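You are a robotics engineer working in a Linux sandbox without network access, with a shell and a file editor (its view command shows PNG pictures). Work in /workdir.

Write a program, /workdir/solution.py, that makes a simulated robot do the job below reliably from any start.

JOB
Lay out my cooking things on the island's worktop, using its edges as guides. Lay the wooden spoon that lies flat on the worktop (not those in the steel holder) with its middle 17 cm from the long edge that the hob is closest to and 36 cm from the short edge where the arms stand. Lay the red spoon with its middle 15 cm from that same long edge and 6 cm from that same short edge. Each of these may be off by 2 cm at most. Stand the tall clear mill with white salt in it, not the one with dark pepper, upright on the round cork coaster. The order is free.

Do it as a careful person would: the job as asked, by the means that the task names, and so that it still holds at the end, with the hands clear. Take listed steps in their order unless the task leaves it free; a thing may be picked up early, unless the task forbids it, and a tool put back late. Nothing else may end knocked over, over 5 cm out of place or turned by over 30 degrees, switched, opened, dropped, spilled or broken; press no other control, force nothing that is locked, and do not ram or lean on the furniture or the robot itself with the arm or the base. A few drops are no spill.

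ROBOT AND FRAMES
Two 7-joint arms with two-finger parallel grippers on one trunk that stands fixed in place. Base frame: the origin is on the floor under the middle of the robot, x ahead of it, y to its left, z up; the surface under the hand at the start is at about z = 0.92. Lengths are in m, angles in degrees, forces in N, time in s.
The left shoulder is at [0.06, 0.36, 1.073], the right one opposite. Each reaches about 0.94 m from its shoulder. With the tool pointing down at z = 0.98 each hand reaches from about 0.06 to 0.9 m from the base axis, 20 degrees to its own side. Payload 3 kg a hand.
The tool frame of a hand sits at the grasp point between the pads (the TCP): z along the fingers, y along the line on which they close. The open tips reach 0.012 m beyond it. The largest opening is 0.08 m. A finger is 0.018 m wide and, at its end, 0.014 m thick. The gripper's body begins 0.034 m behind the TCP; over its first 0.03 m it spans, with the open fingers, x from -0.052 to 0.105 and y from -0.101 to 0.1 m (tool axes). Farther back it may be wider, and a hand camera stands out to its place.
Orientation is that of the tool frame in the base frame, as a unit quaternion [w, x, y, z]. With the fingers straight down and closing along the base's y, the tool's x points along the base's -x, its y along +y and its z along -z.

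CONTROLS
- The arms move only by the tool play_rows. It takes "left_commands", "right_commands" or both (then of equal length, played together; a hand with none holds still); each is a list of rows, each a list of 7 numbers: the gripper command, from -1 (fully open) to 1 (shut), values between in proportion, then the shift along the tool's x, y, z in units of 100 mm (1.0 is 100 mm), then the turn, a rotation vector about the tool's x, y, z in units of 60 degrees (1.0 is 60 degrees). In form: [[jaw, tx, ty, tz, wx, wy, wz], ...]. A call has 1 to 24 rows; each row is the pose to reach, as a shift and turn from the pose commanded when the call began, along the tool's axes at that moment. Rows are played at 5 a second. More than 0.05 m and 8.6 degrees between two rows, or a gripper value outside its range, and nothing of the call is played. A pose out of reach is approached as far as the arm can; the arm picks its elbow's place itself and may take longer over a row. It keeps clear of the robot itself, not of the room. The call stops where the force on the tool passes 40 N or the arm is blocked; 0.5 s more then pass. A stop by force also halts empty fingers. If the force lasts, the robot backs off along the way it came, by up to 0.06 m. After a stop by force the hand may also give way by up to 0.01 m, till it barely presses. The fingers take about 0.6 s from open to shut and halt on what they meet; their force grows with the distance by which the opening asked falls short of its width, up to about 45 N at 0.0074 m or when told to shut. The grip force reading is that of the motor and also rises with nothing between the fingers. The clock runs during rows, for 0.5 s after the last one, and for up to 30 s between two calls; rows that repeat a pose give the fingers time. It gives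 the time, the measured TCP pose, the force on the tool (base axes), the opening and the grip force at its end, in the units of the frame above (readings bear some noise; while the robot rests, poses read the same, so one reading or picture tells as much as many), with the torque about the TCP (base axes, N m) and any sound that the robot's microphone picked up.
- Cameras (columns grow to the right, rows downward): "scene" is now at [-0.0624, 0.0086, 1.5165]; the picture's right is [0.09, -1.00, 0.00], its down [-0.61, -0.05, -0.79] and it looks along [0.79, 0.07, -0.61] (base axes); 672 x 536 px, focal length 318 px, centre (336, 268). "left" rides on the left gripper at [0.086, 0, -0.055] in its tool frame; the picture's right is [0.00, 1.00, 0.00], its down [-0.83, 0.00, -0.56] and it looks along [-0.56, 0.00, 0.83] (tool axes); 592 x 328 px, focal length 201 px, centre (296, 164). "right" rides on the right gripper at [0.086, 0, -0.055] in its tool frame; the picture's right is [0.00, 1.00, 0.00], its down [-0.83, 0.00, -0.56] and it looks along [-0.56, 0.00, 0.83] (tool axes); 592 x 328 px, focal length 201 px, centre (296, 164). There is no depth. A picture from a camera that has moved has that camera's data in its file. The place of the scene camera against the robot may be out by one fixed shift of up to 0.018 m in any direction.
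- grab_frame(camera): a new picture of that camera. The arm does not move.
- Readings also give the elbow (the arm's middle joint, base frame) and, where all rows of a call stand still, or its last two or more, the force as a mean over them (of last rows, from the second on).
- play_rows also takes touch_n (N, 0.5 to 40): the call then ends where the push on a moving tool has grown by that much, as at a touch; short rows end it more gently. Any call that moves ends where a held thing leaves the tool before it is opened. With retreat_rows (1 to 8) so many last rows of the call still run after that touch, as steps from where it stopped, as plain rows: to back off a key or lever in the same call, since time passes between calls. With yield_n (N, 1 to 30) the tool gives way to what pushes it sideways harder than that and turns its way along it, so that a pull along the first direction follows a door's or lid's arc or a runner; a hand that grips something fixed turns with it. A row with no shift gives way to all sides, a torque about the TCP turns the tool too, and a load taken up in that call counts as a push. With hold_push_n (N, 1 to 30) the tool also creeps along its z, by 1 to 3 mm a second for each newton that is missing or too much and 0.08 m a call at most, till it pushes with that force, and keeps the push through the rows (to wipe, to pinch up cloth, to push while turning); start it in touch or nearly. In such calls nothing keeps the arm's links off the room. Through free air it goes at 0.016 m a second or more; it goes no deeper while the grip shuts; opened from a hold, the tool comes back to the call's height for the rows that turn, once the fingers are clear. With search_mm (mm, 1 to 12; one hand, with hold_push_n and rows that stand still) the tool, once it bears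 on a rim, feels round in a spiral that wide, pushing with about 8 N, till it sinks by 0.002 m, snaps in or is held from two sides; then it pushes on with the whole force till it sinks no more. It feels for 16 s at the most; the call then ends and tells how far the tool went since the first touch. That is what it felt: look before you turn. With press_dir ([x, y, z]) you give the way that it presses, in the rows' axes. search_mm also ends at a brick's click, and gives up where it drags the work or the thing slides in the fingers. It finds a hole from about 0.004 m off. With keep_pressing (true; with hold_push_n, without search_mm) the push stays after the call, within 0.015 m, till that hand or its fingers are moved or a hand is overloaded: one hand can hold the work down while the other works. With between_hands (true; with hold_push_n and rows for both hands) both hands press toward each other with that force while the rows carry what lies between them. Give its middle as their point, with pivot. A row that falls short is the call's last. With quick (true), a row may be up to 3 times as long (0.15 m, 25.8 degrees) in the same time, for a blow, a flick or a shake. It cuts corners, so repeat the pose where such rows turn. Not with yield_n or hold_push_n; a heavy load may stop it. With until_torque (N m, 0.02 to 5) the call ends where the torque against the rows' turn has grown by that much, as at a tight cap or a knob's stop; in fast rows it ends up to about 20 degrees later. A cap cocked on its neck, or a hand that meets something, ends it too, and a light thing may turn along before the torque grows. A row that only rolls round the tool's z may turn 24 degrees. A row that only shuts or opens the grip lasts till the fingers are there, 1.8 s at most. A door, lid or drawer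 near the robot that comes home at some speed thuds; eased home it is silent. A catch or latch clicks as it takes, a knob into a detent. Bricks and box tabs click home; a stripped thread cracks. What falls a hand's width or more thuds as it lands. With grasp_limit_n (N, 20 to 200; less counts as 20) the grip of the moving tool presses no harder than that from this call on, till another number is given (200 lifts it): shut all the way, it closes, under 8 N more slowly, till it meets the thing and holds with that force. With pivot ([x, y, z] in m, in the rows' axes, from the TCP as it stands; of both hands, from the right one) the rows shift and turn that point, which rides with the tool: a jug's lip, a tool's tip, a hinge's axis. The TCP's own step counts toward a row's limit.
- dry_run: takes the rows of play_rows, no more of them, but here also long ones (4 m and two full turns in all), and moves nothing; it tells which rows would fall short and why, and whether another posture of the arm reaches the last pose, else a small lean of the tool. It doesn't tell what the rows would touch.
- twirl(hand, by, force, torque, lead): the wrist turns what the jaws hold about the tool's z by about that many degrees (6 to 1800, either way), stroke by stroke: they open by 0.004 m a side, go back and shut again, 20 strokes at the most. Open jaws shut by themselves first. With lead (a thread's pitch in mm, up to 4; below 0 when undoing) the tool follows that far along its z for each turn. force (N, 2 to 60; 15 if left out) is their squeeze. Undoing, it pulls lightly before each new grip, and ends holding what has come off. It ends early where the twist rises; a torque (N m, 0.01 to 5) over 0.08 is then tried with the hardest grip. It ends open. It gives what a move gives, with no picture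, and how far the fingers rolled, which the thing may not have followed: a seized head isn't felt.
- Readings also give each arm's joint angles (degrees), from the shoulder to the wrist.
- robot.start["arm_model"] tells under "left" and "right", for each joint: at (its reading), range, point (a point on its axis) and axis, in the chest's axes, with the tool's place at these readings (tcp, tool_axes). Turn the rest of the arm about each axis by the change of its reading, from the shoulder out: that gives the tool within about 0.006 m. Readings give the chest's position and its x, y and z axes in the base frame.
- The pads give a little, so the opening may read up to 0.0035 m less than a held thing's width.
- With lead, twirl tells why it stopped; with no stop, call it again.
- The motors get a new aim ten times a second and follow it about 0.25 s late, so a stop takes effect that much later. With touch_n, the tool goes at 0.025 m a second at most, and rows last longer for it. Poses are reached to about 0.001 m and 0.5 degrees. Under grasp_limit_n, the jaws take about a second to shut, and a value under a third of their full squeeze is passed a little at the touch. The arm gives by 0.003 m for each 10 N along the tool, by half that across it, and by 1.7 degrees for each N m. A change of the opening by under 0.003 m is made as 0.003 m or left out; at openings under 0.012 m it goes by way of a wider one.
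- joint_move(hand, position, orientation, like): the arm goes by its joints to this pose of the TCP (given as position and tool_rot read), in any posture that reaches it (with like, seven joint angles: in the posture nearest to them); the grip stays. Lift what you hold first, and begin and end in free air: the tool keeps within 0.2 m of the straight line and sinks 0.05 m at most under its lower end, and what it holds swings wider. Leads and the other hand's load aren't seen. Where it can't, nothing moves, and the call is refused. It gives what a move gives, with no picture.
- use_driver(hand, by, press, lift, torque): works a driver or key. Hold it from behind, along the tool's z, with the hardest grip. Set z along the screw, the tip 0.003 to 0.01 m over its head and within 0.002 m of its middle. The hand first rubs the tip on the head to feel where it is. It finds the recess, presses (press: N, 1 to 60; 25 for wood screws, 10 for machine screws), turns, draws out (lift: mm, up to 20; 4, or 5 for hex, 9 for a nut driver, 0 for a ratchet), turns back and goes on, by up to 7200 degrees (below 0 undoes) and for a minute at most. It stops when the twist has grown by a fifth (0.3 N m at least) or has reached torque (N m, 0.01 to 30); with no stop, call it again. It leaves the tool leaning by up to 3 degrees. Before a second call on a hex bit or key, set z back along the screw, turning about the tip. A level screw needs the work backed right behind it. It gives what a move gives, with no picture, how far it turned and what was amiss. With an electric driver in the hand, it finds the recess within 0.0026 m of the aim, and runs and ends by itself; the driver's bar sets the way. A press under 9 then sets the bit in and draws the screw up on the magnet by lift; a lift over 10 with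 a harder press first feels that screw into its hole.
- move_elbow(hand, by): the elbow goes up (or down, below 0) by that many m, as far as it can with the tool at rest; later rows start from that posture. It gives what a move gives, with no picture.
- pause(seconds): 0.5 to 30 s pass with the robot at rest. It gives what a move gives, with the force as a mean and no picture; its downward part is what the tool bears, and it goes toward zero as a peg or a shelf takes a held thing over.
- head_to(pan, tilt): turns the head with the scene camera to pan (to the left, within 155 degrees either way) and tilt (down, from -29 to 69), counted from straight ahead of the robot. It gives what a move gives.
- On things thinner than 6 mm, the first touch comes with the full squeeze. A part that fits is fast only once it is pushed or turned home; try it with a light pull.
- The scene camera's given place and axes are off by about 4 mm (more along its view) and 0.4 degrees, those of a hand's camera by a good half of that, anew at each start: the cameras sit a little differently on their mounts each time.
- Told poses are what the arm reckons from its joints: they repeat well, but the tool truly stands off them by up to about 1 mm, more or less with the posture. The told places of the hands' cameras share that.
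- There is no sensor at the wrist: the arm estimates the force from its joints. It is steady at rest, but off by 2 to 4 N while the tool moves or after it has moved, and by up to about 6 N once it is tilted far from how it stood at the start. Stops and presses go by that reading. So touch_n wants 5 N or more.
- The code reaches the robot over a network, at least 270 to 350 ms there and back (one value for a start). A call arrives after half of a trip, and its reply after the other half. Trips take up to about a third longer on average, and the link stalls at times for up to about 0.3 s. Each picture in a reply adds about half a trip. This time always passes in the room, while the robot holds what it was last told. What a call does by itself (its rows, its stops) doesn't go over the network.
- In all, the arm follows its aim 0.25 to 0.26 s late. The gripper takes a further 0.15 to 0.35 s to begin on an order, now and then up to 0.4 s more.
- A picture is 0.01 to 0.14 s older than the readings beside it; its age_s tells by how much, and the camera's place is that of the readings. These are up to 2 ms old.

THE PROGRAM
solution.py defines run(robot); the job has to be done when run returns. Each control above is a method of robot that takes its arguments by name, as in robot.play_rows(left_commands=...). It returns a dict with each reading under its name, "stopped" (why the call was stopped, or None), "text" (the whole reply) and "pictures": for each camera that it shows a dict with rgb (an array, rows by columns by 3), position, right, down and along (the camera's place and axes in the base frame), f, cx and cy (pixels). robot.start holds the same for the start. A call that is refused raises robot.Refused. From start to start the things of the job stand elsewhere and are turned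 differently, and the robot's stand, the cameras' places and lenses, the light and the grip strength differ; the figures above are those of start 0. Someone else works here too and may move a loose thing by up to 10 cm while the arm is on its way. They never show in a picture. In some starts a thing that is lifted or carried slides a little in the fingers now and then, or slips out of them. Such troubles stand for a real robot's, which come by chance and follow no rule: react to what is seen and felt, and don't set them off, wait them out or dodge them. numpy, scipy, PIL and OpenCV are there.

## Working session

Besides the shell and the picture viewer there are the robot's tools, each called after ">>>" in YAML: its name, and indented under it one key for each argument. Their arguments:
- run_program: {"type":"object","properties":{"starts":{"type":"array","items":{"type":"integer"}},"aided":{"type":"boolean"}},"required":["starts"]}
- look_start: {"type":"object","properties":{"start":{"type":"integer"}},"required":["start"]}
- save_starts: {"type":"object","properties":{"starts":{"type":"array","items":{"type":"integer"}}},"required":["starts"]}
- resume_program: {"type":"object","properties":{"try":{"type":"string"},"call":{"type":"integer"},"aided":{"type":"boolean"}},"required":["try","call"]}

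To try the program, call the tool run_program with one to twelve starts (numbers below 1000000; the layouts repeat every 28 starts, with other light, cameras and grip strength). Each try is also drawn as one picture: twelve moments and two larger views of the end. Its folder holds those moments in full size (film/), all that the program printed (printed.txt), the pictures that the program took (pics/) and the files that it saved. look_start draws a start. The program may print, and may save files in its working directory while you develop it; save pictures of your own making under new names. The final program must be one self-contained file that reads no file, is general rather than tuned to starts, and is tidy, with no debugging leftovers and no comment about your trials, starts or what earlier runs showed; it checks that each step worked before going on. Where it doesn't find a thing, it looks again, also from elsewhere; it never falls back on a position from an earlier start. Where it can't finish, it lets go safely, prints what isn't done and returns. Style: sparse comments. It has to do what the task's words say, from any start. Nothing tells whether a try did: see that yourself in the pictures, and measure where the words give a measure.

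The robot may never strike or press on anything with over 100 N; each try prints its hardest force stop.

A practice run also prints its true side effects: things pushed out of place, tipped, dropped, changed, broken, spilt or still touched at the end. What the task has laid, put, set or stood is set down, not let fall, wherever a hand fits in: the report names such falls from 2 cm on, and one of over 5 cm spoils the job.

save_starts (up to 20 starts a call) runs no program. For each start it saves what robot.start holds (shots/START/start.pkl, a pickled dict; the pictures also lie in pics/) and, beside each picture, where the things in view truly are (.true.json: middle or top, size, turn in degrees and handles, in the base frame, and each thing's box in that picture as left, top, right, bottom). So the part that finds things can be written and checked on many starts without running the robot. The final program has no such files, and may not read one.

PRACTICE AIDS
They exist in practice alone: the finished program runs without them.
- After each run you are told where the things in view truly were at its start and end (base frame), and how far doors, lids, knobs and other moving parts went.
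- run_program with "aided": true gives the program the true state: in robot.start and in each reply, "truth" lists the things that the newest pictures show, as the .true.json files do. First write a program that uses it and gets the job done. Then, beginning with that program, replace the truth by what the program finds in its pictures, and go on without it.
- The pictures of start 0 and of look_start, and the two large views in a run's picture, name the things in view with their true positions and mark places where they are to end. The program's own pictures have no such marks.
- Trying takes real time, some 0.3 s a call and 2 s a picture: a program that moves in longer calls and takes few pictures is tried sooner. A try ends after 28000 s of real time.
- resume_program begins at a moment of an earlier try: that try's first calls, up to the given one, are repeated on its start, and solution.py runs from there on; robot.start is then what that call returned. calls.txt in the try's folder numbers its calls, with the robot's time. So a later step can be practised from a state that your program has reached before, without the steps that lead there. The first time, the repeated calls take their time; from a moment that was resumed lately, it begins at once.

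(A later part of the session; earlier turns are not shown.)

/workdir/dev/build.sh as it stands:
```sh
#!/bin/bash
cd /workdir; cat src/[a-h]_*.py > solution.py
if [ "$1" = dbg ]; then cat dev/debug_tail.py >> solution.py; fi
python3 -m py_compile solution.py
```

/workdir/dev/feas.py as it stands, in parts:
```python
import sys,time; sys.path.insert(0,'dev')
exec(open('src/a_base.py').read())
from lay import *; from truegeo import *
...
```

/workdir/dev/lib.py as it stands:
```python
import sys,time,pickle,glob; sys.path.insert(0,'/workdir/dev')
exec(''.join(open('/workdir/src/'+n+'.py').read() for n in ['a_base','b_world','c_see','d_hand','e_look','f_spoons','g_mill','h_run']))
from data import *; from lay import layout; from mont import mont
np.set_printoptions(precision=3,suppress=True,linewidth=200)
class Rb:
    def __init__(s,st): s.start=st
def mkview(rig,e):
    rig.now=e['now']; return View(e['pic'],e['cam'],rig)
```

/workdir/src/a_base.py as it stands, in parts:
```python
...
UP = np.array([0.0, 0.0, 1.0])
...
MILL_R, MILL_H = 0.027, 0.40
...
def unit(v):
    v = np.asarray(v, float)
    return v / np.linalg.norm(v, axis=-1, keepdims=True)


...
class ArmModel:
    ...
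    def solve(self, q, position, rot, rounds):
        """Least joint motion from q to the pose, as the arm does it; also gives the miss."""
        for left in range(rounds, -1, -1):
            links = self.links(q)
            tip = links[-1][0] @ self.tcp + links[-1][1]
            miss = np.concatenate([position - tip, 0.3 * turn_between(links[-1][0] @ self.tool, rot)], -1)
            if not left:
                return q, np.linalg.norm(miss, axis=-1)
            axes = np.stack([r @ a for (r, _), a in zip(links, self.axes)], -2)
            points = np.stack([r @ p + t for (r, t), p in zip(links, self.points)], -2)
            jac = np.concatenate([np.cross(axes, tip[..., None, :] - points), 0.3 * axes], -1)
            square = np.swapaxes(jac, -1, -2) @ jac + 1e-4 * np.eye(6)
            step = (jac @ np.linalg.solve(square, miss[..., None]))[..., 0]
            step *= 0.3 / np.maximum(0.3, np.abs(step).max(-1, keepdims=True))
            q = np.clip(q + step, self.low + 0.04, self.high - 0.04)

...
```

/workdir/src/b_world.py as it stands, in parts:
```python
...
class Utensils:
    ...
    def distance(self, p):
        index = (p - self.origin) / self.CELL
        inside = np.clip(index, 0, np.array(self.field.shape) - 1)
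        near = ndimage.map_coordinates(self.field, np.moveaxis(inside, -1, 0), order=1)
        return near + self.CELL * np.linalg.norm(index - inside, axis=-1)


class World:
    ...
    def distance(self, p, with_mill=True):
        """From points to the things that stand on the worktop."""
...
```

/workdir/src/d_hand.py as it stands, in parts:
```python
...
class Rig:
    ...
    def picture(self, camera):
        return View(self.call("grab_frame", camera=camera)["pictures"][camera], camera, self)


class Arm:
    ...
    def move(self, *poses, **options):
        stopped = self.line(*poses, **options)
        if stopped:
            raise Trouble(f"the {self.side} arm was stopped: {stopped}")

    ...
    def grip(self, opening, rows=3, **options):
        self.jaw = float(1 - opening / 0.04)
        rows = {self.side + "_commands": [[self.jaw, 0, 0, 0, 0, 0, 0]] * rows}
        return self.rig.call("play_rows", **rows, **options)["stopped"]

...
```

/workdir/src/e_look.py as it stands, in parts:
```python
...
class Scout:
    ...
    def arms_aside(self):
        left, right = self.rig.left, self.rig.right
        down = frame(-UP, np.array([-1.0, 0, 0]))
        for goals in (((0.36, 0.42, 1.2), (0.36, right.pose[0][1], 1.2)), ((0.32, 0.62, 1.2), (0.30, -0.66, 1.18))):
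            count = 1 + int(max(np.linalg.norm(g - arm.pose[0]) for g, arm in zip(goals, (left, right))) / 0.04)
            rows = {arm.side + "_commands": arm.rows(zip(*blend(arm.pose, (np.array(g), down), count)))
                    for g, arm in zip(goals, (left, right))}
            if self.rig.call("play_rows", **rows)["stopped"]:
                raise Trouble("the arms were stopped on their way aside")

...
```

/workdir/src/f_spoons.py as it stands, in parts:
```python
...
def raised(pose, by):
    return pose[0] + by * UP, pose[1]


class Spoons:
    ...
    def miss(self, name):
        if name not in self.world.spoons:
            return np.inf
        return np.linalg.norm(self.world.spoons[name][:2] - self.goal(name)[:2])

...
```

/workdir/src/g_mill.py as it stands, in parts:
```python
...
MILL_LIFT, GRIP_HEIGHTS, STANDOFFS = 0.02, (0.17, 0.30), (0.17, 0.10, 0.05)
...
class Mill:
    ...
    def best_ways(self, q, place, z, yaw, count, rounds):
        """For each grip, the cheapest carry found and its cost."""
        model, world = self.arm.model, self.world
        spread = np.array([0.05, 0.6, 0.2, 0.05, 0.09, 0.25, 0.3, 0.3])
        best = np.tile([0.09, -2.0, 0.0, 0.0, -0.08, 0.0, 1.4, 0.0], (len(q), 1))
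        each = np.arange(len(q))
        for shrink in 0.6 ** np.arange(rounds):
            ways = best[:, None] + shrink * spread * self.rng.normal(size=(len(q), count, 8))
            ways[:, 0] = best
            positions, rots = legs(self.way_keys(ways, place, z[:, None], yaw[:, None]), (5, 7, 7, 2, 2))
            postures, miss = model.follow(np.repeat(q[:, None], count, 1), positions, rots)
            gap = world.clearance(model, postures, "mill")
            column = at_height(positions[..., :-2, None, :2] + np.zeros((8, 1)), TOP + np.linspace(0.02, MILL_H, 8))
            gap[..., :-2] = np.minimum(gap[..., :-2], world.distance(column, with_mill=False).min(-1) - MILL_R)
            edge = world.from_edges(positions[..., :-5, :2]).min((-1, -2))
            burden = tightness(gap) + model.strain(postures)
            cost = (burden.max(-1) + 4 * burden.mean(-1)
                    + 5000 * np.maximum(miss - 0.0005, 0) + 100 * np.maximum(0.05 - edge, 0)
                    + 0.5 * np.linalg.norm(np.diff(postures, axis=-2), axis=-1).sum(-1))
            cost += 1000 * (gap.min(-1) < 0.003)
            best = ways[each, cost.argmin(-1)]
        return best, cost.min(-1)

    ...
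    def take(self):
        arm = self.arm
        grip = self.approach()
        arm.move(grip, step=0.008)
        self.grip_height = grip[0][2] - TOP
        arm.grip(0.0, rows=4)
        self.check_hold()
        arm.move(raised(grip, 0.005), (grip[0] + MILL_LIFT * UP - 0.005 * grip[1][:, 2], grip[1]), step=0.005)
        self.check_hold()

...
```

```bash
cd /workdir; python3 - <<'E'
s=open('src/g_mill.py').read()
s=s.replace("arm.move(raised(grip, 0.005), (grip[0] + MILL_LIFT * UP - 0.005 * grip[1][:, 2], grip[1]), step=0.005)",
"inward = 0.005 * unit(arm.model.shoulder - grip[0])\n        arm.move(raised(grip, 0.004), raised((grip[0] + inward, grip[1]), MILL_LIFT), step=0.005)")
old=s[s.index("            gap[..., :-2] = np.minimum"):s.index("            edge = world.from_edges")]
s=s.replace(old,'''            room = world.distance(column, with_mill=False).min(-1) - MILL_R
            gap[..., :-2] = np.minimum(gap[..., :-2], 2 * room)
''')
open('src/g_mill.py','w').write(s)
s=open('src/a_base.py').read()
old=s[s.index("            square = np.swapaxes(jac"):s.index("            step *= 0.3")]
s=s.replace(old,'''            for _ in range(2):
                square = np.swapaxes(jac, -1, -2) @ jac + 1e-4 * np.eye(6)
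                step = (jac @ np.linalg.solve(square, miss[..., None]))[..., 0]
                jac[((q < self.low + 0.041) & (step < 0)) | ((q > self.high - 0.041) & (step > 0))] = 0
''')
open('src/a_base.py','w').write(s)
s=open('src/b_world.py').read()
s=s.replace("        return near + self.CELL * np.linalg.norm(index - inside, axis=-1)","        return near + self.CELL * (np.linalg.norm(index - inside, axis=-1) + (near > 0))")
open('src/b_world.py','w').write(s)
E
export OMP_NUM_THREADS=1 OPENBLAS_NUM_THREADS=1;  python3 dev/t4.py mill 1 5 7 8 9 11 12 19 23 > /tmp/a.txt 2>&1 & python3 dev/t4.py mill 29 33 35 36 37 39 17 14 > /tmp/b.txt 2>&1; wait; sed 's/np.float64//g' /tmp/a.txt /tmp/b.txt | head -60; dev/build.sh dbg
```

```text
1 z 1.135 yaw 41 -> 85 [-15.  54.  22.  51.  88.  41.  70.] [(1.4), (1.3)] ((0.104), (0.082)) ((0.073), (0.068)) mill-holder 0.059 1.9s
5 z 1.219 yaw 82 -> 34 [-17.  54.  28.  45.  69.  80.  85.] [(12.1), (8.3)] ((0.059), (0.073)) ((0.051), (0.092)) mill-holder 0.040 1.8s
7 z 1.093 yaw 27 -> 110 [ 15.  66. -36.  42. 137.  38.  73.] [(1.8), (1.7)] ((0.104), (0.096)) ((0.099), (0.079)) mill-holder 0.069 1.8s
8 z 1.219 yaw 59 -> 107 [-30.  68.  72.  46.  24.  46.  95.] [(3.8), (3.5)] ((0.068), (0.079)) ((0.072), (0.099)) mill-holder 0.094 1.7s
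9 z 1.219 yaw 66 -> 89 [-20.  57.  45.  45.  55.  57.  87.] [(1.7), (1.6)] ((0.058), (0.078)) ((0.06), (0.099)) mill-holder 0.072 1.8s
11 z 1.091 yaw 53 -> 87 [-9. 68. 27. 36. 74. 48. 76.] [(1.6), (1.6)] ((0.052), (0.026)) ((0.061), (0.038)) mill-holder 0.127 1.8s
12 z 1.187 yaw 67 -> 122 [-13.  61.  34.  39.  63.  60.  85.] [(9.3), (8.8)] ((0.046), (0.036)) ((0.054), (0.056)) mill-holder 0.075 1.8s
19 z 1.200 yaw 73 -> 119 [-13.  56.  34.  45.  65.  63.  84.] [(2.5), (1.4)] ((0.078), (0.06)) ((0.083), (0.077)) mill-holder 0.094 1.8s
23 z 1.092 yaw 25 -> 110 [  5.  64. -21.  40. 126.  35.  70.] [(1.9), (1.6)] ((0.061), (0.05)) ((0.064), (0.061)) mill-holder 0.075 1.8s
29 z 1.135 yaw 39 -> 85 [  2.  53. -12.  53. 113.  50.  71.] [(1.4), (1.3)] ((0.077), (0.076)) ((0.072), (0.071)) mill-holder 0.074 1.9s
33 z 1.219 yaw 82 -> 30 [  0.  52. -13.  45. 100.  91.  84.] [(9.4), (7.1)] ((0.059), (0.073)) ((0.054), (0.092)) mill-holder 0.052 1.8s
35 z 1.092 yaw 27 -> 110 [ 15.  66. -36.  41. 137.  37.  72.] [(1.8), (1.7)] ((0.105), (0.096)) ((0.099), (0.079)) mill-holder 0.069 1.8s
36 z 1.219 yaw 59 -> 98 [-30.  68.  73.  46.  23.  46.  95.] [(4.9), (4.4)] ((0.068), (0.077)) ((0.072), (0.099)) mill-holder 0.094 1.8s
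37 z 1.219 yaw 67 -> 96 [-21.  59.  49.  45.  51.  56.  88.] [(2.7), (2.1)] ((0.059), (0.078)) ((0.059), (0.099)) mill-holder 0.070 1.8s
39 z 1.090 yaw 53 -> 86 [-7. 67. 21. 36. 80. 49. 76.] [(1.6), (1.6)] ((0.049), (0.025)) ((0.064), (0.038)) mill-holder 0.132 1.8s
17 z 1.199 yaw 65 -> 99 [-11.  52.  -1.  45.  93.  78.  82.] [(1.3), (1.2)] ((0.068), (0.079)) ((0.074), (0.098)) mill-holder 0.063 1.8s
14 z 1.134 yaw 71 -> 109 [-35.  48.  34.  67.  69.  75.  71.] [(1.0), (1.0)] ((0.103), (0.055)) ((0.105), (0.067)) mill-holder 0.075 1.8s
```

>>> run_program:
  starts: [112]
  aided: true

```text
start 112: the program ran to its end; ended at 255 s after 150 calls; force stops 0; side effects: none; picture: runs/006_start112/film.png
truly, at the start (base frame, m): wooden spoon middle [0.526, 0.236, 0.927], turned 90.0 degrees; island far end top [0.5, 0.03, 0.92], turned 90.0 degrees; silicone spoon middle [0.387, 0.013, 0.927], turned 90.0 degrees; salt mill middle [0.88, -0.42, 1.085], turned 158.0 degrees; cork coaster middle [0.394, -0.286, 0.923], turned -91.0 degrees; wooden spoon middle [0.675, -0.258, 1.117], turned -153.0 degrees; wooden spoon middle [0.695, -0.216, 1.104], turned 129.0 degrees; wooden spoon middle [0.692, -0.235, 1.08], turned 131.0 degrees; silicone spatula middle [0.719, -0.213, 1.077], turned 121.0 degrees; utensil holder middle [0.715, -0.245, 1.02], turned 90.0 degrees; right front burner cap middle [0.892, 0.167, 0.949], turned -180.0 degrees; right hob grate middle [0.892, 0.052, 0.949], turned -180.0 degrees
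truly, at the end (base frame, m): wooden spoon middle [0.655, 0.232, 0.927], turned 89.0 degrees; island far end top [0.5, 0.03, 0.92], turned 90.0 degrees; silicone spoon middle [0.358, 0.255, 0.927], turned 89.0 degrees; salt mill middle [0.395, -0.278, 1.091], turned -131.0 degrees; cork coaster middle [0.394, -0.286, 0.923], turned -91.0 degrees; salt mill top middle [0.395, -0.278, 1.283], turned to 0.1 degrees (shut 0.0, open 360.0); wooden spoon middle [0.675, -0.258, 1.117], turned -153.0 degrees; wooden spoon middle [0.692, -0.235, 1.08], turned 131.0 degrees; wooden spoon middle [0.695, -0.216, 1.104], turned 129.0 degrees; silicone spatula middle [0.719, -0.213, 1.077], turned 121.0 degrees; utensil holder middle [0.715, -0.245, 1.02], turned 90.0 degrees
truly, parts that move: salt mill top turns from 0 (shut) to 360 (open) degrees: 0 at the start, 0 to 0.1 on the way, 0.1 at the end; pepper mill top turns from 0 (shut) to 360 (open) degrees: 0 at the start, 0 to 0 on the way, 0 at the end
Done.
```

```bash
cd /workdir; cut -c1-230 runs/006_start112/dbg.txt | sed 's/play_rows/pr/; s/grab_frame/gf/' | head -230
```

```text
1 pr left t 3.0 [0.3613, 0.42, 1.1997] w 0.08 F [2.7, 0.7, 0.9] q [-1, -46, -7, 140, -5, 86, -5] 
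2 pr left t 7.2 [0.3195, 0.6202, 1.2003] w 0.08 F [3.3, -0.2, 1.4] q [-8, -40, -27, 132, -17, 85, -27] 
3 head_to right t 8.6 [0.3026, -0.6601, 1.1794] w 0.08 F [1.3, 1.1, -1.4] q [1, -43, -38, 132, -25, 85, -27] 
4 pic scene [('wooden s', [0.526, 0.236, 0.927], 6), ('silicone', [0.387, 0.013, 0.927], 6), ('salt mil', [0.88, -0.42, 1.085], 0), ('cork coa', [0.394, -0.286, 0.923], 0)]
  find_post [] -> [[0.7105, -0.2339], [0.8889999985694885]] 0.3s
  find_hob [] -> [[0.75, -0.16], [1.715, 0.29]] 0.0s
5 joint_move right t 13.2 [0.6093, -0.6023, 1.2771] w 0.08 F [2.0, 3.4, 0.9] q [-24, 14, -24, 98, 91, 111, 69] 
6 pic right [('wooden s', [0.526, 0.236, 0.927], 6), ('silicone', [0.387, 0.013, 0.927], 6), ('salt mil', [0.88, -0.42, 1.085], 0), ('cork coa', [0.394, -0.286, 0.923], 0)]
7 joint_move left t 17.5 [0.7056, 0.1324, 1.2744] w 0.08 F [1.5, 0.2, -4.0] q [10, 8, -4, 104, 99, 71, 66] 
8 pic left [('wooden s', [0.526, 0.236, 0.927], 6), ('silicone', [0.387, 0.013, 0.927], 6), ('salt mil', [0.88, -0.42, 1.085], 0), ('cork coa', [0.394, -0.286, 0.923], 0)]
9 joint_move left t 21.9 [0.5787, 0.1394, 1.1756] w 0.08 F [1.7, 0.8, -0.2] q [25, -10, 1, 121, -20, 51, 14] 
10 joint_move left t 25.7 [0.4224, -0.0183, 1.2787] w 0.08 F [1.1, 1.7, -1.7] q [44, -29, 4, 139, -140, 30, -35] 
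11 pic left [('wooden s', [0.526, 0.236, 0.927], 6), ('silicone', [0.387, 0.013, 0.927], 6), ('salt mil', [0.88, -0.42, 1.085], 0), ('cork coa', [0.394, -0.286, 0.923], 0)]
  find_post [] -> [[0.7156, -0.245], [0.8166000247001648, 0.83160001039505, 0.7721999883651733]] 0.1s
  find_hob [] -> [[0.755, -0.17], [1.725, 0.28]] 0.0s
  find_post [] -> [[0.8798, -0.4165], [0.9139, 0.8602, 0.7441, 0.5615]] 0.6s
12 pic scene [('wooden s', [0.526, 0.236, 0.927], 6), ('silicone', [0.387, 0.013, 0.927], 6), ('salt mil', [0.88, -0.42, 1.085], 0), ('cork coa', [0.394, -0.286, 0.923], 0)]
  find_edges [] -> [[0.2676, 0.3899], [[0.0123, -0.9999], [1.0, 0.0091]]] 0.1s
13 joint_move left t 31.4 [0.33, 0.0907, 1.3085] w 0.08 F [0.9, 0.8, 0.1] q [72, -42, -9, 128, -34, 80, -114] 
14 pic left [('wooden s', [0.526, 0.236, 0.927], 6), ('silicone', [0.387, 0.013, 0.927], 6), ('salt mil', [0.88, -0.42, 1.085], 0), ('cork coa', [0.394, -0.286, 0.923], 0)]
  find_edges [] -> [[0.2966, 0.401], [[0.0, -1.0], [1.0, -0.0079]]] 0.1s
  find_coaster [] -> [0.3921, -0.2868] 0.1s
  find_spoon ['wooden'] -> [0.5274, 0.2369, 1.5658] 0.1s
  find_spoon ['red'] -> [0.3865, 0.0115, 1.564] 0.1s
  miss ['wooden'] -> 0.1279 0.0s
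  miss ['red'] -> 0.2415 0.0s
  next_move [] -> ['wooden', [0.6552, 0.231, 1.5629]] 0.0s
  plan ['wooden'] -> [[1.0929, -0.2247, -0.8557, 2.3656, -0.2106, 0.9355, -1.1999], [0.5913, 0.2339, 1.5643], [0.02, -0.0, -0.1571, 1.0, 0.0058]] 0.4s
15 joint_move left t 34.7 [0.5275, 0.2576, 1.0233] w 0.08 F [1.9, -0.2, 2.7] q [60, -12, -46, 136, -11, 54, -70] 
16 pic left [('wooden s', [0.526, 0.236, 0.927], 6), ('silicone', [0.387, 0.013, 0.927], 6), ('salt mil', [0.88, -0.42, 1.085], 0), ('cork coa', [0.394, -0.286, 0.923], 0)]
  find_spoon ['wooden', 0.45] -> [0.528, 0.2287, 1.5675] 0.1s
  sight ['wooden'] -> 0.0083 0.1s
17 pr left t 36.9 [0.5279, 0.2483, 0.968] w 0.0317 F [1.2, 0.0, 2.4] q [61, -4, -47, 139, -5, 44, -74] 
18 pic left [('wooden s', [0.526, 0.236, 0.927], 6), ('silicone', [0.387, 0.013, 0.927], 6), ('salt mil', [0.88, -0.42, 1.085], 0), ('cork coa', [0.394, -0.286, 0.923], 0)]
  find_spoon ['wooden', 0.45] -> [0.5279, 0.2354, 1.5762] 0.1s
  sight ['wooden'] -> 0.0075 0.1s
19 pr left t 38.5 [0.5275, 0.2558, 0.9533] w 0.0317 F [1.7, 0.0, 0.7] q [60, -2, -48, 140, -3, 42, -75] 
20 pr left t 40.5 [0.5278, 0.2548, 0.9335] w 0.0317 F [1.6, -1.0, 1.8] q [60, 1, -48, 140, 1, 39, -78] 
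21 pr left t 42.3 [0.5279, 0.2548, 0.9336] w 0.0113 F [1.6, -0.9, 1.2] q [60, 1, -48, 140, 1, 39, -78] 
22 pr left t 43.7 [0.5283, 0.2552, 0.9629] w 0.0113 F [0.7, 0.0, -0.2] q [60, -4, -47, 139, -4, 44, -74] 
23 pr left t 46.3 [0.6549, 0.2514, 0.9485] w 0.0113 F [0.9, -1.0, 0.5] q [52, 20, -42, 121, 19, 37, -92] 
24 pr left t 48.4 [0.6541, 0.2505, 0.9356] w 0.0111 F [2.0, -0.2, 0.6] q [51, 21, -41, 121, 20, 35, -94] stopped in row 6 (left hand): the force on the tool changed by as much as was asked; the commanded pose now lies on th
25 pr left t 49.5 [0.6542, 0.2505, 0.9361] w 0.0111 F [2.1, -0.4, 0.7] q [51, 21, -41, 121, 20, 35, -94] 
26 pr left t 51.3 [0.6547, 0.2507, 0.9371] w 0.0317 F [3.6, -0.3, 3.4] q [51, 21, -41, 121, 20, 36, -93] 
27 pr left t 53.1 [0.654, 0.2505, 1.0261] w 0.0321 F [1.6, 0.2, -0.2] q [54, 11, -45, 118, 9, 46, -86] 
28 pr left t 54.9 [0.6541, 0.2507, 1.0261] w 0.0798 F [1.6, 0.2, 0.0] q [54, 11, -45, 118, 9, 46, -86] 
29 joint_move left t 57.5 [0.3543, 0.1007, 1.3083] w 0.0798 F [3.7, 0.3, -1.2] q [57, -41, -3, 129, -28, 74, -122] 
30 pic left [('wooden s', [0.655, 0.232, 0.927], 6), ('silicone', [0.387, 0.013, 0.927], 6), ('salt mil', [0.88, -0.42, 1.085], 0), ('cork coa', [0.394, -0.286, 0.923], 0)]
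  find_edges [] -> [[0.2963, 0.401], [[-0.0003, -1.0], [1.0, -0.0079]]] 0.1s
  find_coaster [] -> [0.3921, -0.2865] 0.1s
  find_spoon ['wooden'] -> [0.6567, 0.2311, 1.544] 0.1s
  find_spoon ['red'] -> [0.3865, 0.0118, 1.5694] 0.1s
  miss ['wooden'] -> 0.0017 0.0s
  miss ['red'] -> 0.2412 0.0s
  next_move [] -> ['red', [0.3552, 0.251, 1.5629]] 0.0s
  plan ['red'] -> [[0.7702, -0.1934, 0.0174, 2.4201, 0.0042, 0.915, -0.7875], [0.3709, 0.1314, 1.5662], [0.02, -0.0, -0.0, 1.0, 0.0058]] 0.3s
31 joint_move left t 61.4 [0.3863, 0.0316, 1.0231] w 0.0798 F [1.9, 1.2, 0.3] q [46, -11, 0, 139, 0, 52, -45] 
32 pic left [('wooden s', [0.655, 0.232, 0.927], 6), ('silicone', [0.387, 0.013, 0.927], 6), ('salt mil', [0.88, -0.42, 1.085], 0), ('cork coa', [0.394, -0.286, 0.923], 0)]
  find_spoon ['red', 0.45] -> [0.3882, 0.0037, 1.5676] 0.1s
  sight ['red'] -> 0.0085 0.1s
33 pr left t 63.7 [0.3879, 0.0242, 0.9684] w 0.0315 F [2.6, 0.0, 1.6] q [46, -5, 0, 141, 0, 44, -44] 
34 pic left [('wooden s', [0.655, 0.232, 0.927], 6), ('silicone', [0.387, 0.013, 0.927], 6), ('salt mil', [0.88, -0.42, 1.085], 0), ('cork coa', [0.394, -0.286, 0.923], 0)]
  find_spoon ['red', 0.45] -> [0.388, -0.0018, 1.5677] 0.1s
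  sight ['red'] -> 0.0055 0.1s
35 pr left t 65.3 [0.3882, 0.0178, 0.9529] w 0.0315 F [1.1, -0.6, 0.8] q [46, -2, 0, 140, 0, 42, -44] 
36 pr left t 67.1 [0.3881, 0.0176, 0.9337] w 0.0315 F [1.6, 0.0, 2.0] q [46, 0, 1, 142, 0, 39, -44] 
37 pr left t 68.9 [0.388, 0.0178, 0.9333] w 0.0113 F [1.6, 0.2, 1.3] q [46, 0, 1, 142, 0, 38, -44] 
38 pr left t 70.3 [0.3882, 0.0192, 0.9635] w 0.0113 F [1.9, -1.0, -0.5] q [45, -4, 1, 140, 0, 43, -44] 
39 pr left t 74.1 [0.3571, 0.2709, 0.9482] w 0.0111 F [1.9, -2.0, 0.2] q [28, -32, -14, 169, -11, 43, -66] 
40 pr left t 76.3 [0.3553, 0.2709, 0.9332] w 0.0111 F [1.5, -1.5, 2.0] q [28, -30, -14, 170, -11, 39, -66] stopped in row 6 (left hand): the force on the tool changed by as much as was asked; the commanded pose now lies on 
41 pr left t 77.3 [0.3554, 0.2707, 0.934] w 0.0111 F [1.5, -1.0, 1.4] q [28, -30, -14, 170, -11, 40, -66] 
42 pr left t 79.0 [0.3554, 0.2707, 0.9341] w 0.0321 F [1.4, -1.0, 1.9] q [28, -30, -14, 170, -11, 40, -66] 
43 pr left t 80.8 [0.3556, 0.271, 1.0244] w 0.0321 F [-0.3, 0.9, -0.7] q [28, -42, -12, 163, -9, 59, -66] 
44 pr left t 82.4 [0.3557, 0.2709, 1.0242] w 0.08 F [-0.4, 1.0, -0.5] q [28, -42, -12, 163, -9, 59, -66] 
45 joint_move left t 84.9 [0.3535, 0.101, 1.3089] w 0.08 F [2.2, 2.9, 0.6] q [52, -41, 0, 129, -25, 73, -125] 
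46 pic left [('wooden s', [0.655, 0.232, 0.927], 6), ('silicone', [0.355, 0.266, 0.927], 6), ('salt mil', [0.88, -0.42, 1.085], 0), ('cork coa', [0.394, -0.286, 0.923], 0)]
  find_edges [] -> [[0.2963, 0.401], [[-0.0002, -1.0], [1.0, -0.0074]]] 0.1s
  find_coaster [] -> [0.3923, -0.2869] 0.0s
  find_spoon ['wooden'] -> [0.6569, 0.2323, 1.5455] 0.1s
  find_spoon ['red'] -> [0.3554, 0.2686, 1.5506] 0.1s
  miss ['wooden'] -> 0.0023 0.0s
  miss ['red'] -> 0.0175 0.0s
  next_move [] -> ['red', [0.3552, 0.251, 1.5634]] 0.0s
  plan ['red'] -> [[0.3355, -0.7506, -0.1021, 2.8683, -0.0815, 1.0228, -1.2878], [0.3553, 0.2598, 1.557], [0.02, -0.0, -0.0, 1.0, 0.0058]] 0.3s
47 joint_move left t 88.2 [0.3558, 0.2886, 1.0228] w 0.08 F [2.0, -1.4, 0.6] q [20, -43, -6, 164, -5, 58, -73] 
48 pic left [('wooden s', [0.655, 0.232, 0.927], 6), ('silicone', [0.355, 0.266, 0.927], 6), ('salt mil', [0.88, -0.42, 1.085], 0), ('cork coa', [0.394, -0.286, 0.923], 0)]
  find_spoon ['red', 0.45] -> [0.3553, 0.2565, 1.5557] 0.1s
  sight ['red'] -> 0.0125 0.2s
49 pr left t 91.0 [0.3551, 0.2764, 0.9686] w 0.0323 F [2.3, -0.4, 1.8] q [21, -36, -6, 169, -5, 47, -72] 
50 pic left [('wooden s', [0.655, 0.232, 0.927], 6), ('silicone', [0.355, 0.266, 0.927], 6), ('salt mil', [0.88, -0.42, 1.085], 0), ('cork coa', [0.394, -0.286, 0.923], 0)]
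  find_spoon ['red', 0.45] -> [0.3555, 0.2504, 1.5541] 0.1s
  sight ['red'] -> 0.0063 0.1s
51 pr left t 92.7 [0.3567, 0.2703, 0.9534] w 0.0323 F [1.9, 1.2, -1.1] q [22, -33, -6, 169, -4, 43, -71] 
52 pr left t 94.7 [0.3554, 0.2706, 0.9331] w 0.0323 F [1.6, -2.3, 0.1] q [22, -29, -6, 171, -5, 39, -71] 
53 pr left t 96.5 [0.3554, 0.2705, 0.9331] w 0.0111 F [1.7, -2.3, 0.0] q [22, -29, -6, 171, -5, 39, -71] 
54 pr left t 98.1 [0.355, 0.2706, 0.9632] w 0.0111 F [1.9, -0.1, -0.6] q [22, -35, -6, 169, -4, 46, -71] 
55 pr left t 99.5 [0.3558, 0.2708, 0.9479] w 0.0111 F [2.1, -2.5, 0.1] q [21, -32, -6, 170, -5, 42, -70] 
56 pr left t 101.8 [0.3557, 0.2707, 0.933] w 0.0111 F [0.5, -0.6, 2.4] q [22, -29, -6, 171, -5, 39, -70] stopped in row 6 (left hand): the force on the tool changed by as much as was asked; the commanded pose now lies on th
57 pr left t 102.8 [0.3558, 0.2706, 0.9339] w 0.0111 F [0.0, 0.5, 2.1] q [22, -30, -6, 171, -5, 39, -71] 
58 pr left t 104.6 [0.3558, 0.2706, 0.9339] w 0.0321 F [0.1, 0.6, 2.6] q [22, -30, -6, 171, -5, 39, -71] 
59 pr left t 106.4 [0.3551, 0.2709, 1.0238] w 0.0321 F [3.0, 1.0, 2.1] q [22, -42, -5, 164, -4, 58, -71] 
60 pr left t 108.3 [0.3551, 0.2709, 1.0238] w 0.08 F [2.9, 0.9, 2.0] q [22, -42, -5, 164, -4, 58, -71] 
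61 joint_move left t 110.8 [0.3536, 0.1011, 1.3092] w 0.08 F [1.9, 1.4, -2.0] q [46, -41, 4, 130, -22, 72, -127] 
62 pic left [('wooden s', [0.655, 0.232, 0.927], 6), ('silicone', [0.355, 0.266, 0.927], 6), ('salt mil', [0.88, -0.42, 1.085], 0), ('cork coa', [0.394, -0.286, 0.923], 0)]
  find_edges [] -> [[0.2964, 0.401], [[0.0, -1.0], [1.0, -0.0077]]] 0.1s
  find_coaster [] -> [0.392, -0.2869] 0.1s
  find_spoon ['wooden'] -> [0.657, 0.2318, 1.5455] 0.1s
  find_spoon ['red'] -> [0.3557, 0.2687, 1.5531] 0.1s
  miss ['wooden'] -> 0.002 0.0s
  miss ['red'] -> 0.0177 0.0s
  next_move [] -> ['red', [0.3553, 0.251, 1.5631]] 0.0s
  plan ['red'] -> [[0.3757, -0.7528, -0.1445, 2.867, -0.1154, 1.0252, -1.2585], [0.3555, 0.2599, 1.5581], [0.02, -0.0, -0.0, 1.0, 0.0058]] 0.3s
63 joint_move left t 114.3 [0.3561, 0.2889, 1.0232] w 0.08 F [3.4, -0.1, 0.3] q [21, -43, -8, 164, -6, 58, -72] 
64 pic left [('wooden s', [0.655, 0.232, 0.927], 6), ('silicone', [0.355, 0.266, 0.927], 6), ('salt mil', [0.88, -0.42, 1.085], 0), ('cork coa', [0.394, -0.286, 0.923], 0)]
  find_spoon ['red', 0.45] -> [0.3554, 0.2576, 1.5557] 0.1s
  sight ['red'] -> 0.0114 0.1s
65 pr left t 116.6 [0.3554, 0.2773, 0.968] w 0.0317 F [0.7, 0.1, 0.7] q [22, -36, -7, 169, -7, 47, -70] 
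66 pic left [('wooden s', [0.655, 0.232, 0.927], 6), ('silicone', [0.355, 0.266, 0.927], 6), ('salt mil', [0.88, -0.42, 1.085], 0), ('cork coa', [0.394, -0.286, 0.923], 0)]
  find_spoon ['red', 0.45] -> [0.3562, 0.258, 1.5558] 0.1s
  sight ['red'] -> 0.0009 0.1s
67 pr left t 118.1 [0.356, 0.2786, 0.9534] w 0.0317 F [2.4, -0.2, 1.3] q [22, -34, -8, 170, -6, 44, -71] 
68 pr left t 120.2 [0.3571, 0.2777, 0.9333] w 0.0317 F [1.9, -1.6, 0.9] q [22, -30, -8, 171, -7, 39, -71] 
69 pr left t 122.0 [0.357, 0.2777, 0.9334] w 0.0113 F [1.9, -1.6, 1.0] q [22, -30, -8, 171, -7, 39, -71] 
70 pr left t 123.4 [0.3565, 0.2777, 0.9628] w 0.0113 F [0.6, -1.8, 0.2] q [22, -35, -8, 169, -6, 46, -71] 
71 pr left t 124.8 [0.3555, 0.2708, 0.9483] w 0.0113 F [0.0, -0.1, 0.8] q [23, -32, -7, 170, -6, 42, -69] 
72 pr left t 127.1 [0.3556, 0.2711, 0.9335] w 0.0113 F [2.2, -0.3, -0.1] q [23, -30, -8, 171, -6, 39, -69] stopped in row 6 (left hand): the force on the tool changed by as much as was asked; the commanded pose now lies on 
73 pr left t 128.1 [0.3557, 0.2712, 0.9343] w 0.0113 F [1.6, -0.8, -0.6] q [23, -30, -8, 171, -6, 39, -69] 
74 pr left t 129.9 [0.3557, 0.2712, 0.9344] w 0.0323 F [1.6, -0.7, -0.1] q [23, -30, -8, 171, -6, 39, -69] 
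75 pr left t 131.7 [0.3553, 0.2717, 1.0244] w 0.0323 F [2.0, 0.1, -0.2] q [23, -42, -7, 164, -5, 58, -69] 
76 pr left t 133.3 [0.3555, 0.2717, 1.0243] w 0.0798 F [2.0, 0.1, 0.0] q [23, -42, -7, 164, -5, 58, -69] 
77 joint_move left t 135.8 [0.3539, 0.1007, 1.3083] w 0.0798 F [0.2, 1.2, -0.5] q [48, -41, 3, 129, -23, 72, -127] 
78 pic left [('wooden s', [0.655, 0.232, 0.927], 6), ('silicone', [0.355, 0.26, 0.927], 6), ('salt mil', [0.88, -0.42, 1.085], 0), ('cork coa', [0.394, -0.286, 0.923], 0)]
  find_edges [] -> [[0.2964, 0.401], [[0.0, -1.0], [1.0, -0.0075]]] 0.2s
  find_coaster [] -> [0.392, -0.2866] 0.1s
  find_spoon ['wooden'] -> [0.6567, 0.2318, 1.5448] 0.1s
  find_spoon ['red'] -> [0.3555, 0.2618, 1.5635] 0.1s
  miss ['wooden'] -> 0.0017 0.0s
  miss ['red'] -> 0.0108 0.0s
79 joint_move left t 142.1 [0.4176, -0.0056, 1.1806] w 0.0798 F [1.8, 0.6, -0.8] q [36, -18, -8, 143, 98, 67, 54] 
80 pic left [('wooden s', [0.655, 0.232, 0.927], 6), ('silicone', [0.355, 0.26, 0.927], 6), ('salt mil', [0.88, -0.42, 1.085], 0), ('cork coa', [0.394, -0.286, 0.923], 0)]
  find_coaster [] -> [0.3955, -0.2836] 0.1s
  best_ways [] -> ['arr(12, 8)', 'arr(12,)'] 0.6s
  plan [] -> [1.1351, 0.8089, 0.0, [-0.3752, 0.449, -0.1578, 1.7007, 1.7615, 1.4029, 0.9891]] 1.2s
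81 joint_move right t 145.7 [0.7618, -0.5401, 1.135] w 0.08 F [0.5, 3.1, -0.4] q [-21, 26, -9, 97, 101, 81, 57] 
82 pic right [('wooden s', [0.655, 0.232, 0.927], 6), ('silicone', [0.355, 0.26, 0.927], 6), ('salt mil', [0.88, -0.42, 1.085], 0), ('cork coa', [0.394, -0.286, 0.923], 0)]
  find_post [] -> [[0.8813, -0.4135], [0.998]] 0.0s
  find_post [] -> [[0.8804, -0.4147], [0.9326, 0.6894, 0.5472, 0.9984, 0.9984]] 0.1s
  mill_in_place [] -> True 0.2s
83 pr right t 148.4 [0.8113, -0.4887, 1.1345] w 0.08 F [0.3, 1.6, 0.8] q [-17, 30, -7, 92, 104, 74, 58] 
84 pic right [('wooden s', [0.655, 0.232, 0.927], 6), ('silicone', [0.355, 0.26, 0.927], 6), ('salt mil', [0.88, -0.42, 1.085], 0), ('cork coa', [0.394, -0.286, 0.923], 0)]
  find_post [] -> [[0.9141, -0.3704], [0.1624]] 0.0s
  mill_in_place [] -> False 0.1s
85 pr right t 150.7 [0.7832, -0.5165, 1.135] w 0.08 F [2.6, 2.7, 2.5] q [-20, 27, -8, 96, 102, 77, 57] 
86 pic scene [('wooden s', [0.655, 0.232, 0.927], 6), ('silicone', [0.355, 0.26, 0.927], 6), ('salt mil', [0.88, -0.42, 1.085], 0), ('cork coa', [0.394, -0.286, 0.923], 0)]
87 joint_move right t 153.2 [0.614, -0.6136, 1.2769] w 0.08 F [3.1, 1.2, -1.1] q [-34, 16, -14, 96, 89, 110, 69] 
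88 pic right [('wooden s', [0.655, 0.232, 0.927], 6), ('silicone', [0.355, 0.26, 0.927], 6), ('salt mil', [0.88, -0.42, 1.085], 0), ('cork coa', [0.394, -0.286, 0.923], 0)]
  find_post [] -> [[0.8797, -0.4155], [0.8525, 0.9499]] 0.4s
  best_ways [] -> ['arr(12, 8)', 'arr(12,)'] 0.6s
  plan [] -> [1.1351, 1.0314, 0.0, [-0.3556, 0.7292, -0.2919, 1.2958, 1.731, 1.6847, 1.1436]] 1.1s
89 joint_move right t 157.0 [0.792, -0.5625, 1.1348] w 0.08 F [0.8, 1.9, 0.8] q [-20, 42, -17, 74, 100, 97, 65] 
90 pic right [('wooden s', [0.655, 0.232, 0.927], 6), ('silicone', [0.355, 0.26, 0.927], 6), ('salt mil', [0.88, -0.42, 1.085], 0), ('cork coa', [0.394, -0.286, 0.923], 0)]
  find_post [] -> [[0.8796, -0.4147], [0.9973]] 0.0s
  find_post [] -> [[0.8797, -0.4149], [0.8389, 0.9605, 0.9965, 0.9965]] 0.1s
  mill_in_place [] -> True 0.1s
91 pr right t 159.6 [0.8275, -0.5012, 1.1351] w 0.08 F [0.0, 1.7, 0.7] q [-16, 42, -15, 73, 100, 90, 66] 
92 pic right [('wooden s', [0.655, 0.232, 0.927], 6), ('silicone', [0.355, 0.26, 0.927], 6), ('salt mil', [0.88, -0.42, 1.085], 0), ('cork coa', [0.394, -0.286, 0.923], 0)]
  find_post [] -> [[0.8783, -0.4148], [0.7332]] 0.0s
  find_post [] -> [[0.8795, -0.4153], [0.8509, 0.953, 0.9963, 0.7169, 0.7169]] 0.1s
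  mill_in_place [] -> True 0.1s
93 pr right t 162.2 [0.8537, -0.4587, 1.1354] w 0.08 F [3.5, 0.9, 1.8] q [-13, 44, -13, 70, 102, 85, 67] 
94 pic right [('wooden s', [0.655, 0.232, 0.927], 6), ('silicone', [0.355, 0.26, 0.927], 6), ('salt mil', [0.88, -0.42, 1.085], 0), ('cork coa', [0.394, -0.286, 0.923], 0)]
  find_post [] -> [[0.8895, -0.3936], [0.2888]] 0.0s
  mill_in_place [] -> False 0.1s
95 pr right t 165.1 [0.8117, -0.5277, 1.1349] w 0.08 F [4.2, 2.7, 1.6] q [-19, 42, -14, 74, 99, 92, 65] 
96 pic scene [('wooden s', [0.655, 0.232, 0.927], 6), ('silicone', [0.355, 0.26, 0.927], 6), ('salt mil', [0.88, -0.42, 1.085], 0), ('cork coa', [0.394, -0.286, 0.923], 0)]
97 joint_move right t 168.3 [0.6153, -0.6124, 1.277] w 0.08 F [1.4, 2.1, 2.0] q [-28, 16, -21, 96, 91, 111, 69] 
98 pic right [('wooden s', [0.655, 0.232, 0.927], 6), ('silicone', [0.355, 0.26, 0.927], 6), ('salt mil', [0.88, -0.42, 1.085], 0), ('cork coa', [0.394, -0.286, 0.923], 0)]
  find_post [] -> [[0.8802, -0.4151], [0.854, 0.9538]] 0.4s
  best_ways [] -> ['arr(12, 8)', 'arr(12,)'] 0.5s
  plan [] -> [1.1349, 0.9781, 0.0, [-0.7581, 0.6588, 0.3131, 1.4098, 1.4403, 1.4086, 1.0995]] 1.1s
99 joint_move right t 173.2 [0.7848, -0.5567, 1.135] w 0.08 F [2.8, 1.6, 0.6] q [-43, 38, 18, 81, 82, 81, 63] 
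100 pic right [('wooden s', [0.655, 0.232, 0.927], 6), ('silicone', [0.355, 0.26, 0.927], 6), ('salt mil', [0.88, -0.42, 1.085], 0), ('cork coa', [0.394, -0.286, 0.923], 0)]
  find_post [] -> [[0.8807, -0.413], [0.9863]] 0.0s
  find_post [] -> [[0.8807, -0.4139], [0.8034, 0.9661, 0.9888, 0.9888]] 0.1s
  mill_in_place [] -> True 0.1s
101 pr right t 175.8 [0.8235, -0.4979, 1.1349] w 0.08 F [0.7, 2.5, 0.1] q [-38, 40, 20, 78, 84, 74, 64] 
102 pic right [('wooden s', [0.655, 0.232, 0.927], 6), ('silicone', [0.355, 0.26, 0.927], 6), ('salt mil', [0.88, -0.42, 1.085], 0), ('cork coa', [0.394, -0.286, 0.923], 0)]
  find_post [] -> [[0.8794, -0.4163], [0.7002]] 0.0s
  find_post [] -> [[0.8794, -0.4153], [0.8627, 0.9441, 0.9944, 0.7135, 0.7135]] 0.1s
  mill_in_place [] -> True 0.1s
103 pr right t 178.3 [0.8512, -0.4576, 1.1343] w 0.08 F [1.9, 2.5, 0.9] q [-34, 42, 21, 75, 84, 70, 64] 
104 pic right [('wooden s', [0.655, 0.232, 0.927], 6), ('silicone', [0.355, 0.26, 0.927], 6), ('salt mil', [0.88, -0.42, 1.085], 0), ('cork coa', [0.394, -0.286, 0.923], 0)]
  find_post [] -> [[0.886, -0.4028], [0.3938]] 0.1s
  mill_in_place [] -> False 0.1s
105 pr right t 181.2 [0.8062, -0.5241, 1.1341] w 0.08 F [1.7, 2.1, 2.0] q [-40, 39, 19, 80, 83, 77, 63] 
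106 pic scene [('wooden s', [0.655, 0.232, 0.927], 6), ('silicone', [0.355, 0.26, 0.927], 6), ('salt mil', [0.88, -0.42, 1.085], 0), ('cork coa', [0.394, -0.286, 0.923], 0)]
107 joint_move right t 183.5 [0.6137, -0.6135, 1.2763] w 0.08 F [2.3, 2.3, -0.8] q [-56, 15, 11, 96, 84, 105, 69] 
108 pic right [('wooden s', [0.655, 0.232, 0.927], 6), ('silicone', [0.355, 0.26, 0.927], 6), ('salt mil', [0.88, -0.42, 1.085], 0), ('cork coa', [0.394, -0.286, 0.923], 0)]
  find_post [] -> [[0.8792, -0.4157], [0.8691, 0.9562]] 0.3s
  best_ways [] -> ['arr(12, 8)', 'arr(12,)'] 0.5s
  plan [] -> [1.1351, 0.5711, 0.0, [-0.4045, 0.2342, -0.0114, 1.987, 1.9532, 1.118, 0.8321]] 1.0s
109 joint_move right t 187.4 [0.7352, -0.5078, 1.1345] w 0.08 F [0.3, 1.3, 0.4] q [-24, 13, 0, 114, 112, 64, 48] 
110 pic right [('wooden s', [0.655, 0.232, 0.927], 6), ('silicone', [0.355, 0.26, 0.927], 6), ('salt mil', [0.88, -0.42, 1.085], 0), ('cork coa', [0.394, -0.286, 0.923], 0)]
  find_post [] -> [[0.8813, -0.415], [0.999]] 0.0s
  find_post [] -> [[0.8806, -0.4153], [0.8459, 0.968, 0.9994, 0.9994]] 0.1s
  mill_in_place [] -> True 0.1s
111 pr right t 190.0 [0.7952, -0.4701, 1.135] w 0.08 F [0.3, 3.6, 0.8] q [-20, 20, 2, 104, 114, 58, 49] 
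112 pic right [('wooden s', [0.655, 0.232, 0.927], 6), ('silicone', [0.355, 0.26, 0.927], 6), ('salt mil', [0.88, -0.42, 1.085], 0), ('cork coa', [0.394, -0.286, 0.923], 0)]
  find_post [] -> [[0.8795, -0.4158], [0.9713]] 0.0s
  find_post [] -> [[0.8796, -0.4158], [0.8648, 0.9578, 0.9985, 0.971, 0.971]] 0.1s
  mill_in_place [] -> True 0.2s
113 pr right t 192.5 [0.8366, -0.4433, 1.1353] w 0.08 F [0.5, 2.1, 1.7] q [-17, 26, 4, 95, 115, 53, 50] 
114 pic right [('wooden s', [0.655, 0.232, 0.927], 6), ('silicone', [0.355, 0.26, 0.927], 6), ('salt mil', [0.88, -0.42, 1.085], 0), ('cork coa', [0.394, -0.286, 0.923], 0)]
  find_post [] -> [[0.8826, -0.414], [0.6919]] 0.0s
  find_post [] -> [[0.8823, -0.4141], [0.9813, 0.9966, 0.9658, 0.7013, 0.7013]] 0.2s
  mill_in_place [] -> True 0.2s
115 pr right t 194.2 [0.8396, -0.4417, 1.1353] w 0.08 F [0.2, 3.0, 1.0] q [-16, 26, 4, 95, 115, 53, 50] 
116 pr right t 196.4 [0.8815, -0.4145, 1.1352] w 0.08 F [2.2, 1.4, 0.9] q [-14, 33, 5, 84, 115, 48, 52] 
117 pr right t 198.6 [0.8816, -0.4153, 1.1355] w 0.0533 F [2.6, 1.2, 0.6] q [-14, 33, 5, 84, 115, 48, 52] 
118 pr right t 200.4 [0.8767, -0.4136, 1.1542] w 0.0533 F [2.9, 1.4, -4.8] q [-13, 31, 5, 85, 114, 47, 53] 
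  best_ways [] -> [[[0.1392, -3.0081, 0.4222, -0.0277, 0.023, 0.1389, 1.7514, 0.8276]], [1.1909]] 0.5s
119 pr right t 203.7 [0.739, -0.4319, 1.1541] w 0.0533 F [1.6, 3.7, -4.0] q [-24, 18, 2, 105, 96, 80, 56] 
120 pr right t 206.9 [0.577, -0.36, 1.1545] w 0.0529 F [2.3, 1.5, -4.7] q [-26, 8, 2, 119, 76, 107, 51] 
121 pr right t 209.3 [0.472, -0.3334, 1.1539] w 0.0529 F [1.2, 0.6, -5.5] q [-27, -1, 1, 129, 66, 118, 45] 
122 pic left [('wooden s', [0.655, 0.232, 0.927], 6), ('silicone', [0.355, 0.26, 0.927], 6), ('salt mil', [0.473, -0.336, 1.103], 0), ('cork coa', [0.394, -0.286, 0.923], 0)]
  find_coaster [] -> [0.3953, -0.2835] 0.1s
123 pic left [('wooden s', [0.655, 0.232, 0.927], 6), ('silicone', [0.355, 0.26, 0.927], 6), ('salt mil', [0.473, -0.336, 1.103], 0), ('cork coa', [0.394, -0.286, 0.923], 0)]
124 pic scene [('wooden s', [0.655, 0.232, 0.927], 6), ('silicone', [0.355, 0.26, 0.927], 6), ('salt mil', [0.473, -0.336, 1.103], 0), ('cork coa', [0.394, -0.286, 0.923], 0)]
  in_hand [] -> [[0.4736, -0.3411, 0.9385], [-0.0073, 0.0356, 0.9993]] 0.3s
125 pr right t 213.7 [0.3948, -0.2831, 1.1556] w 0.0529 F [3.3, 1.5, -6.1] q [-26, -15, 1, 146, 67, 117, 44] 
```

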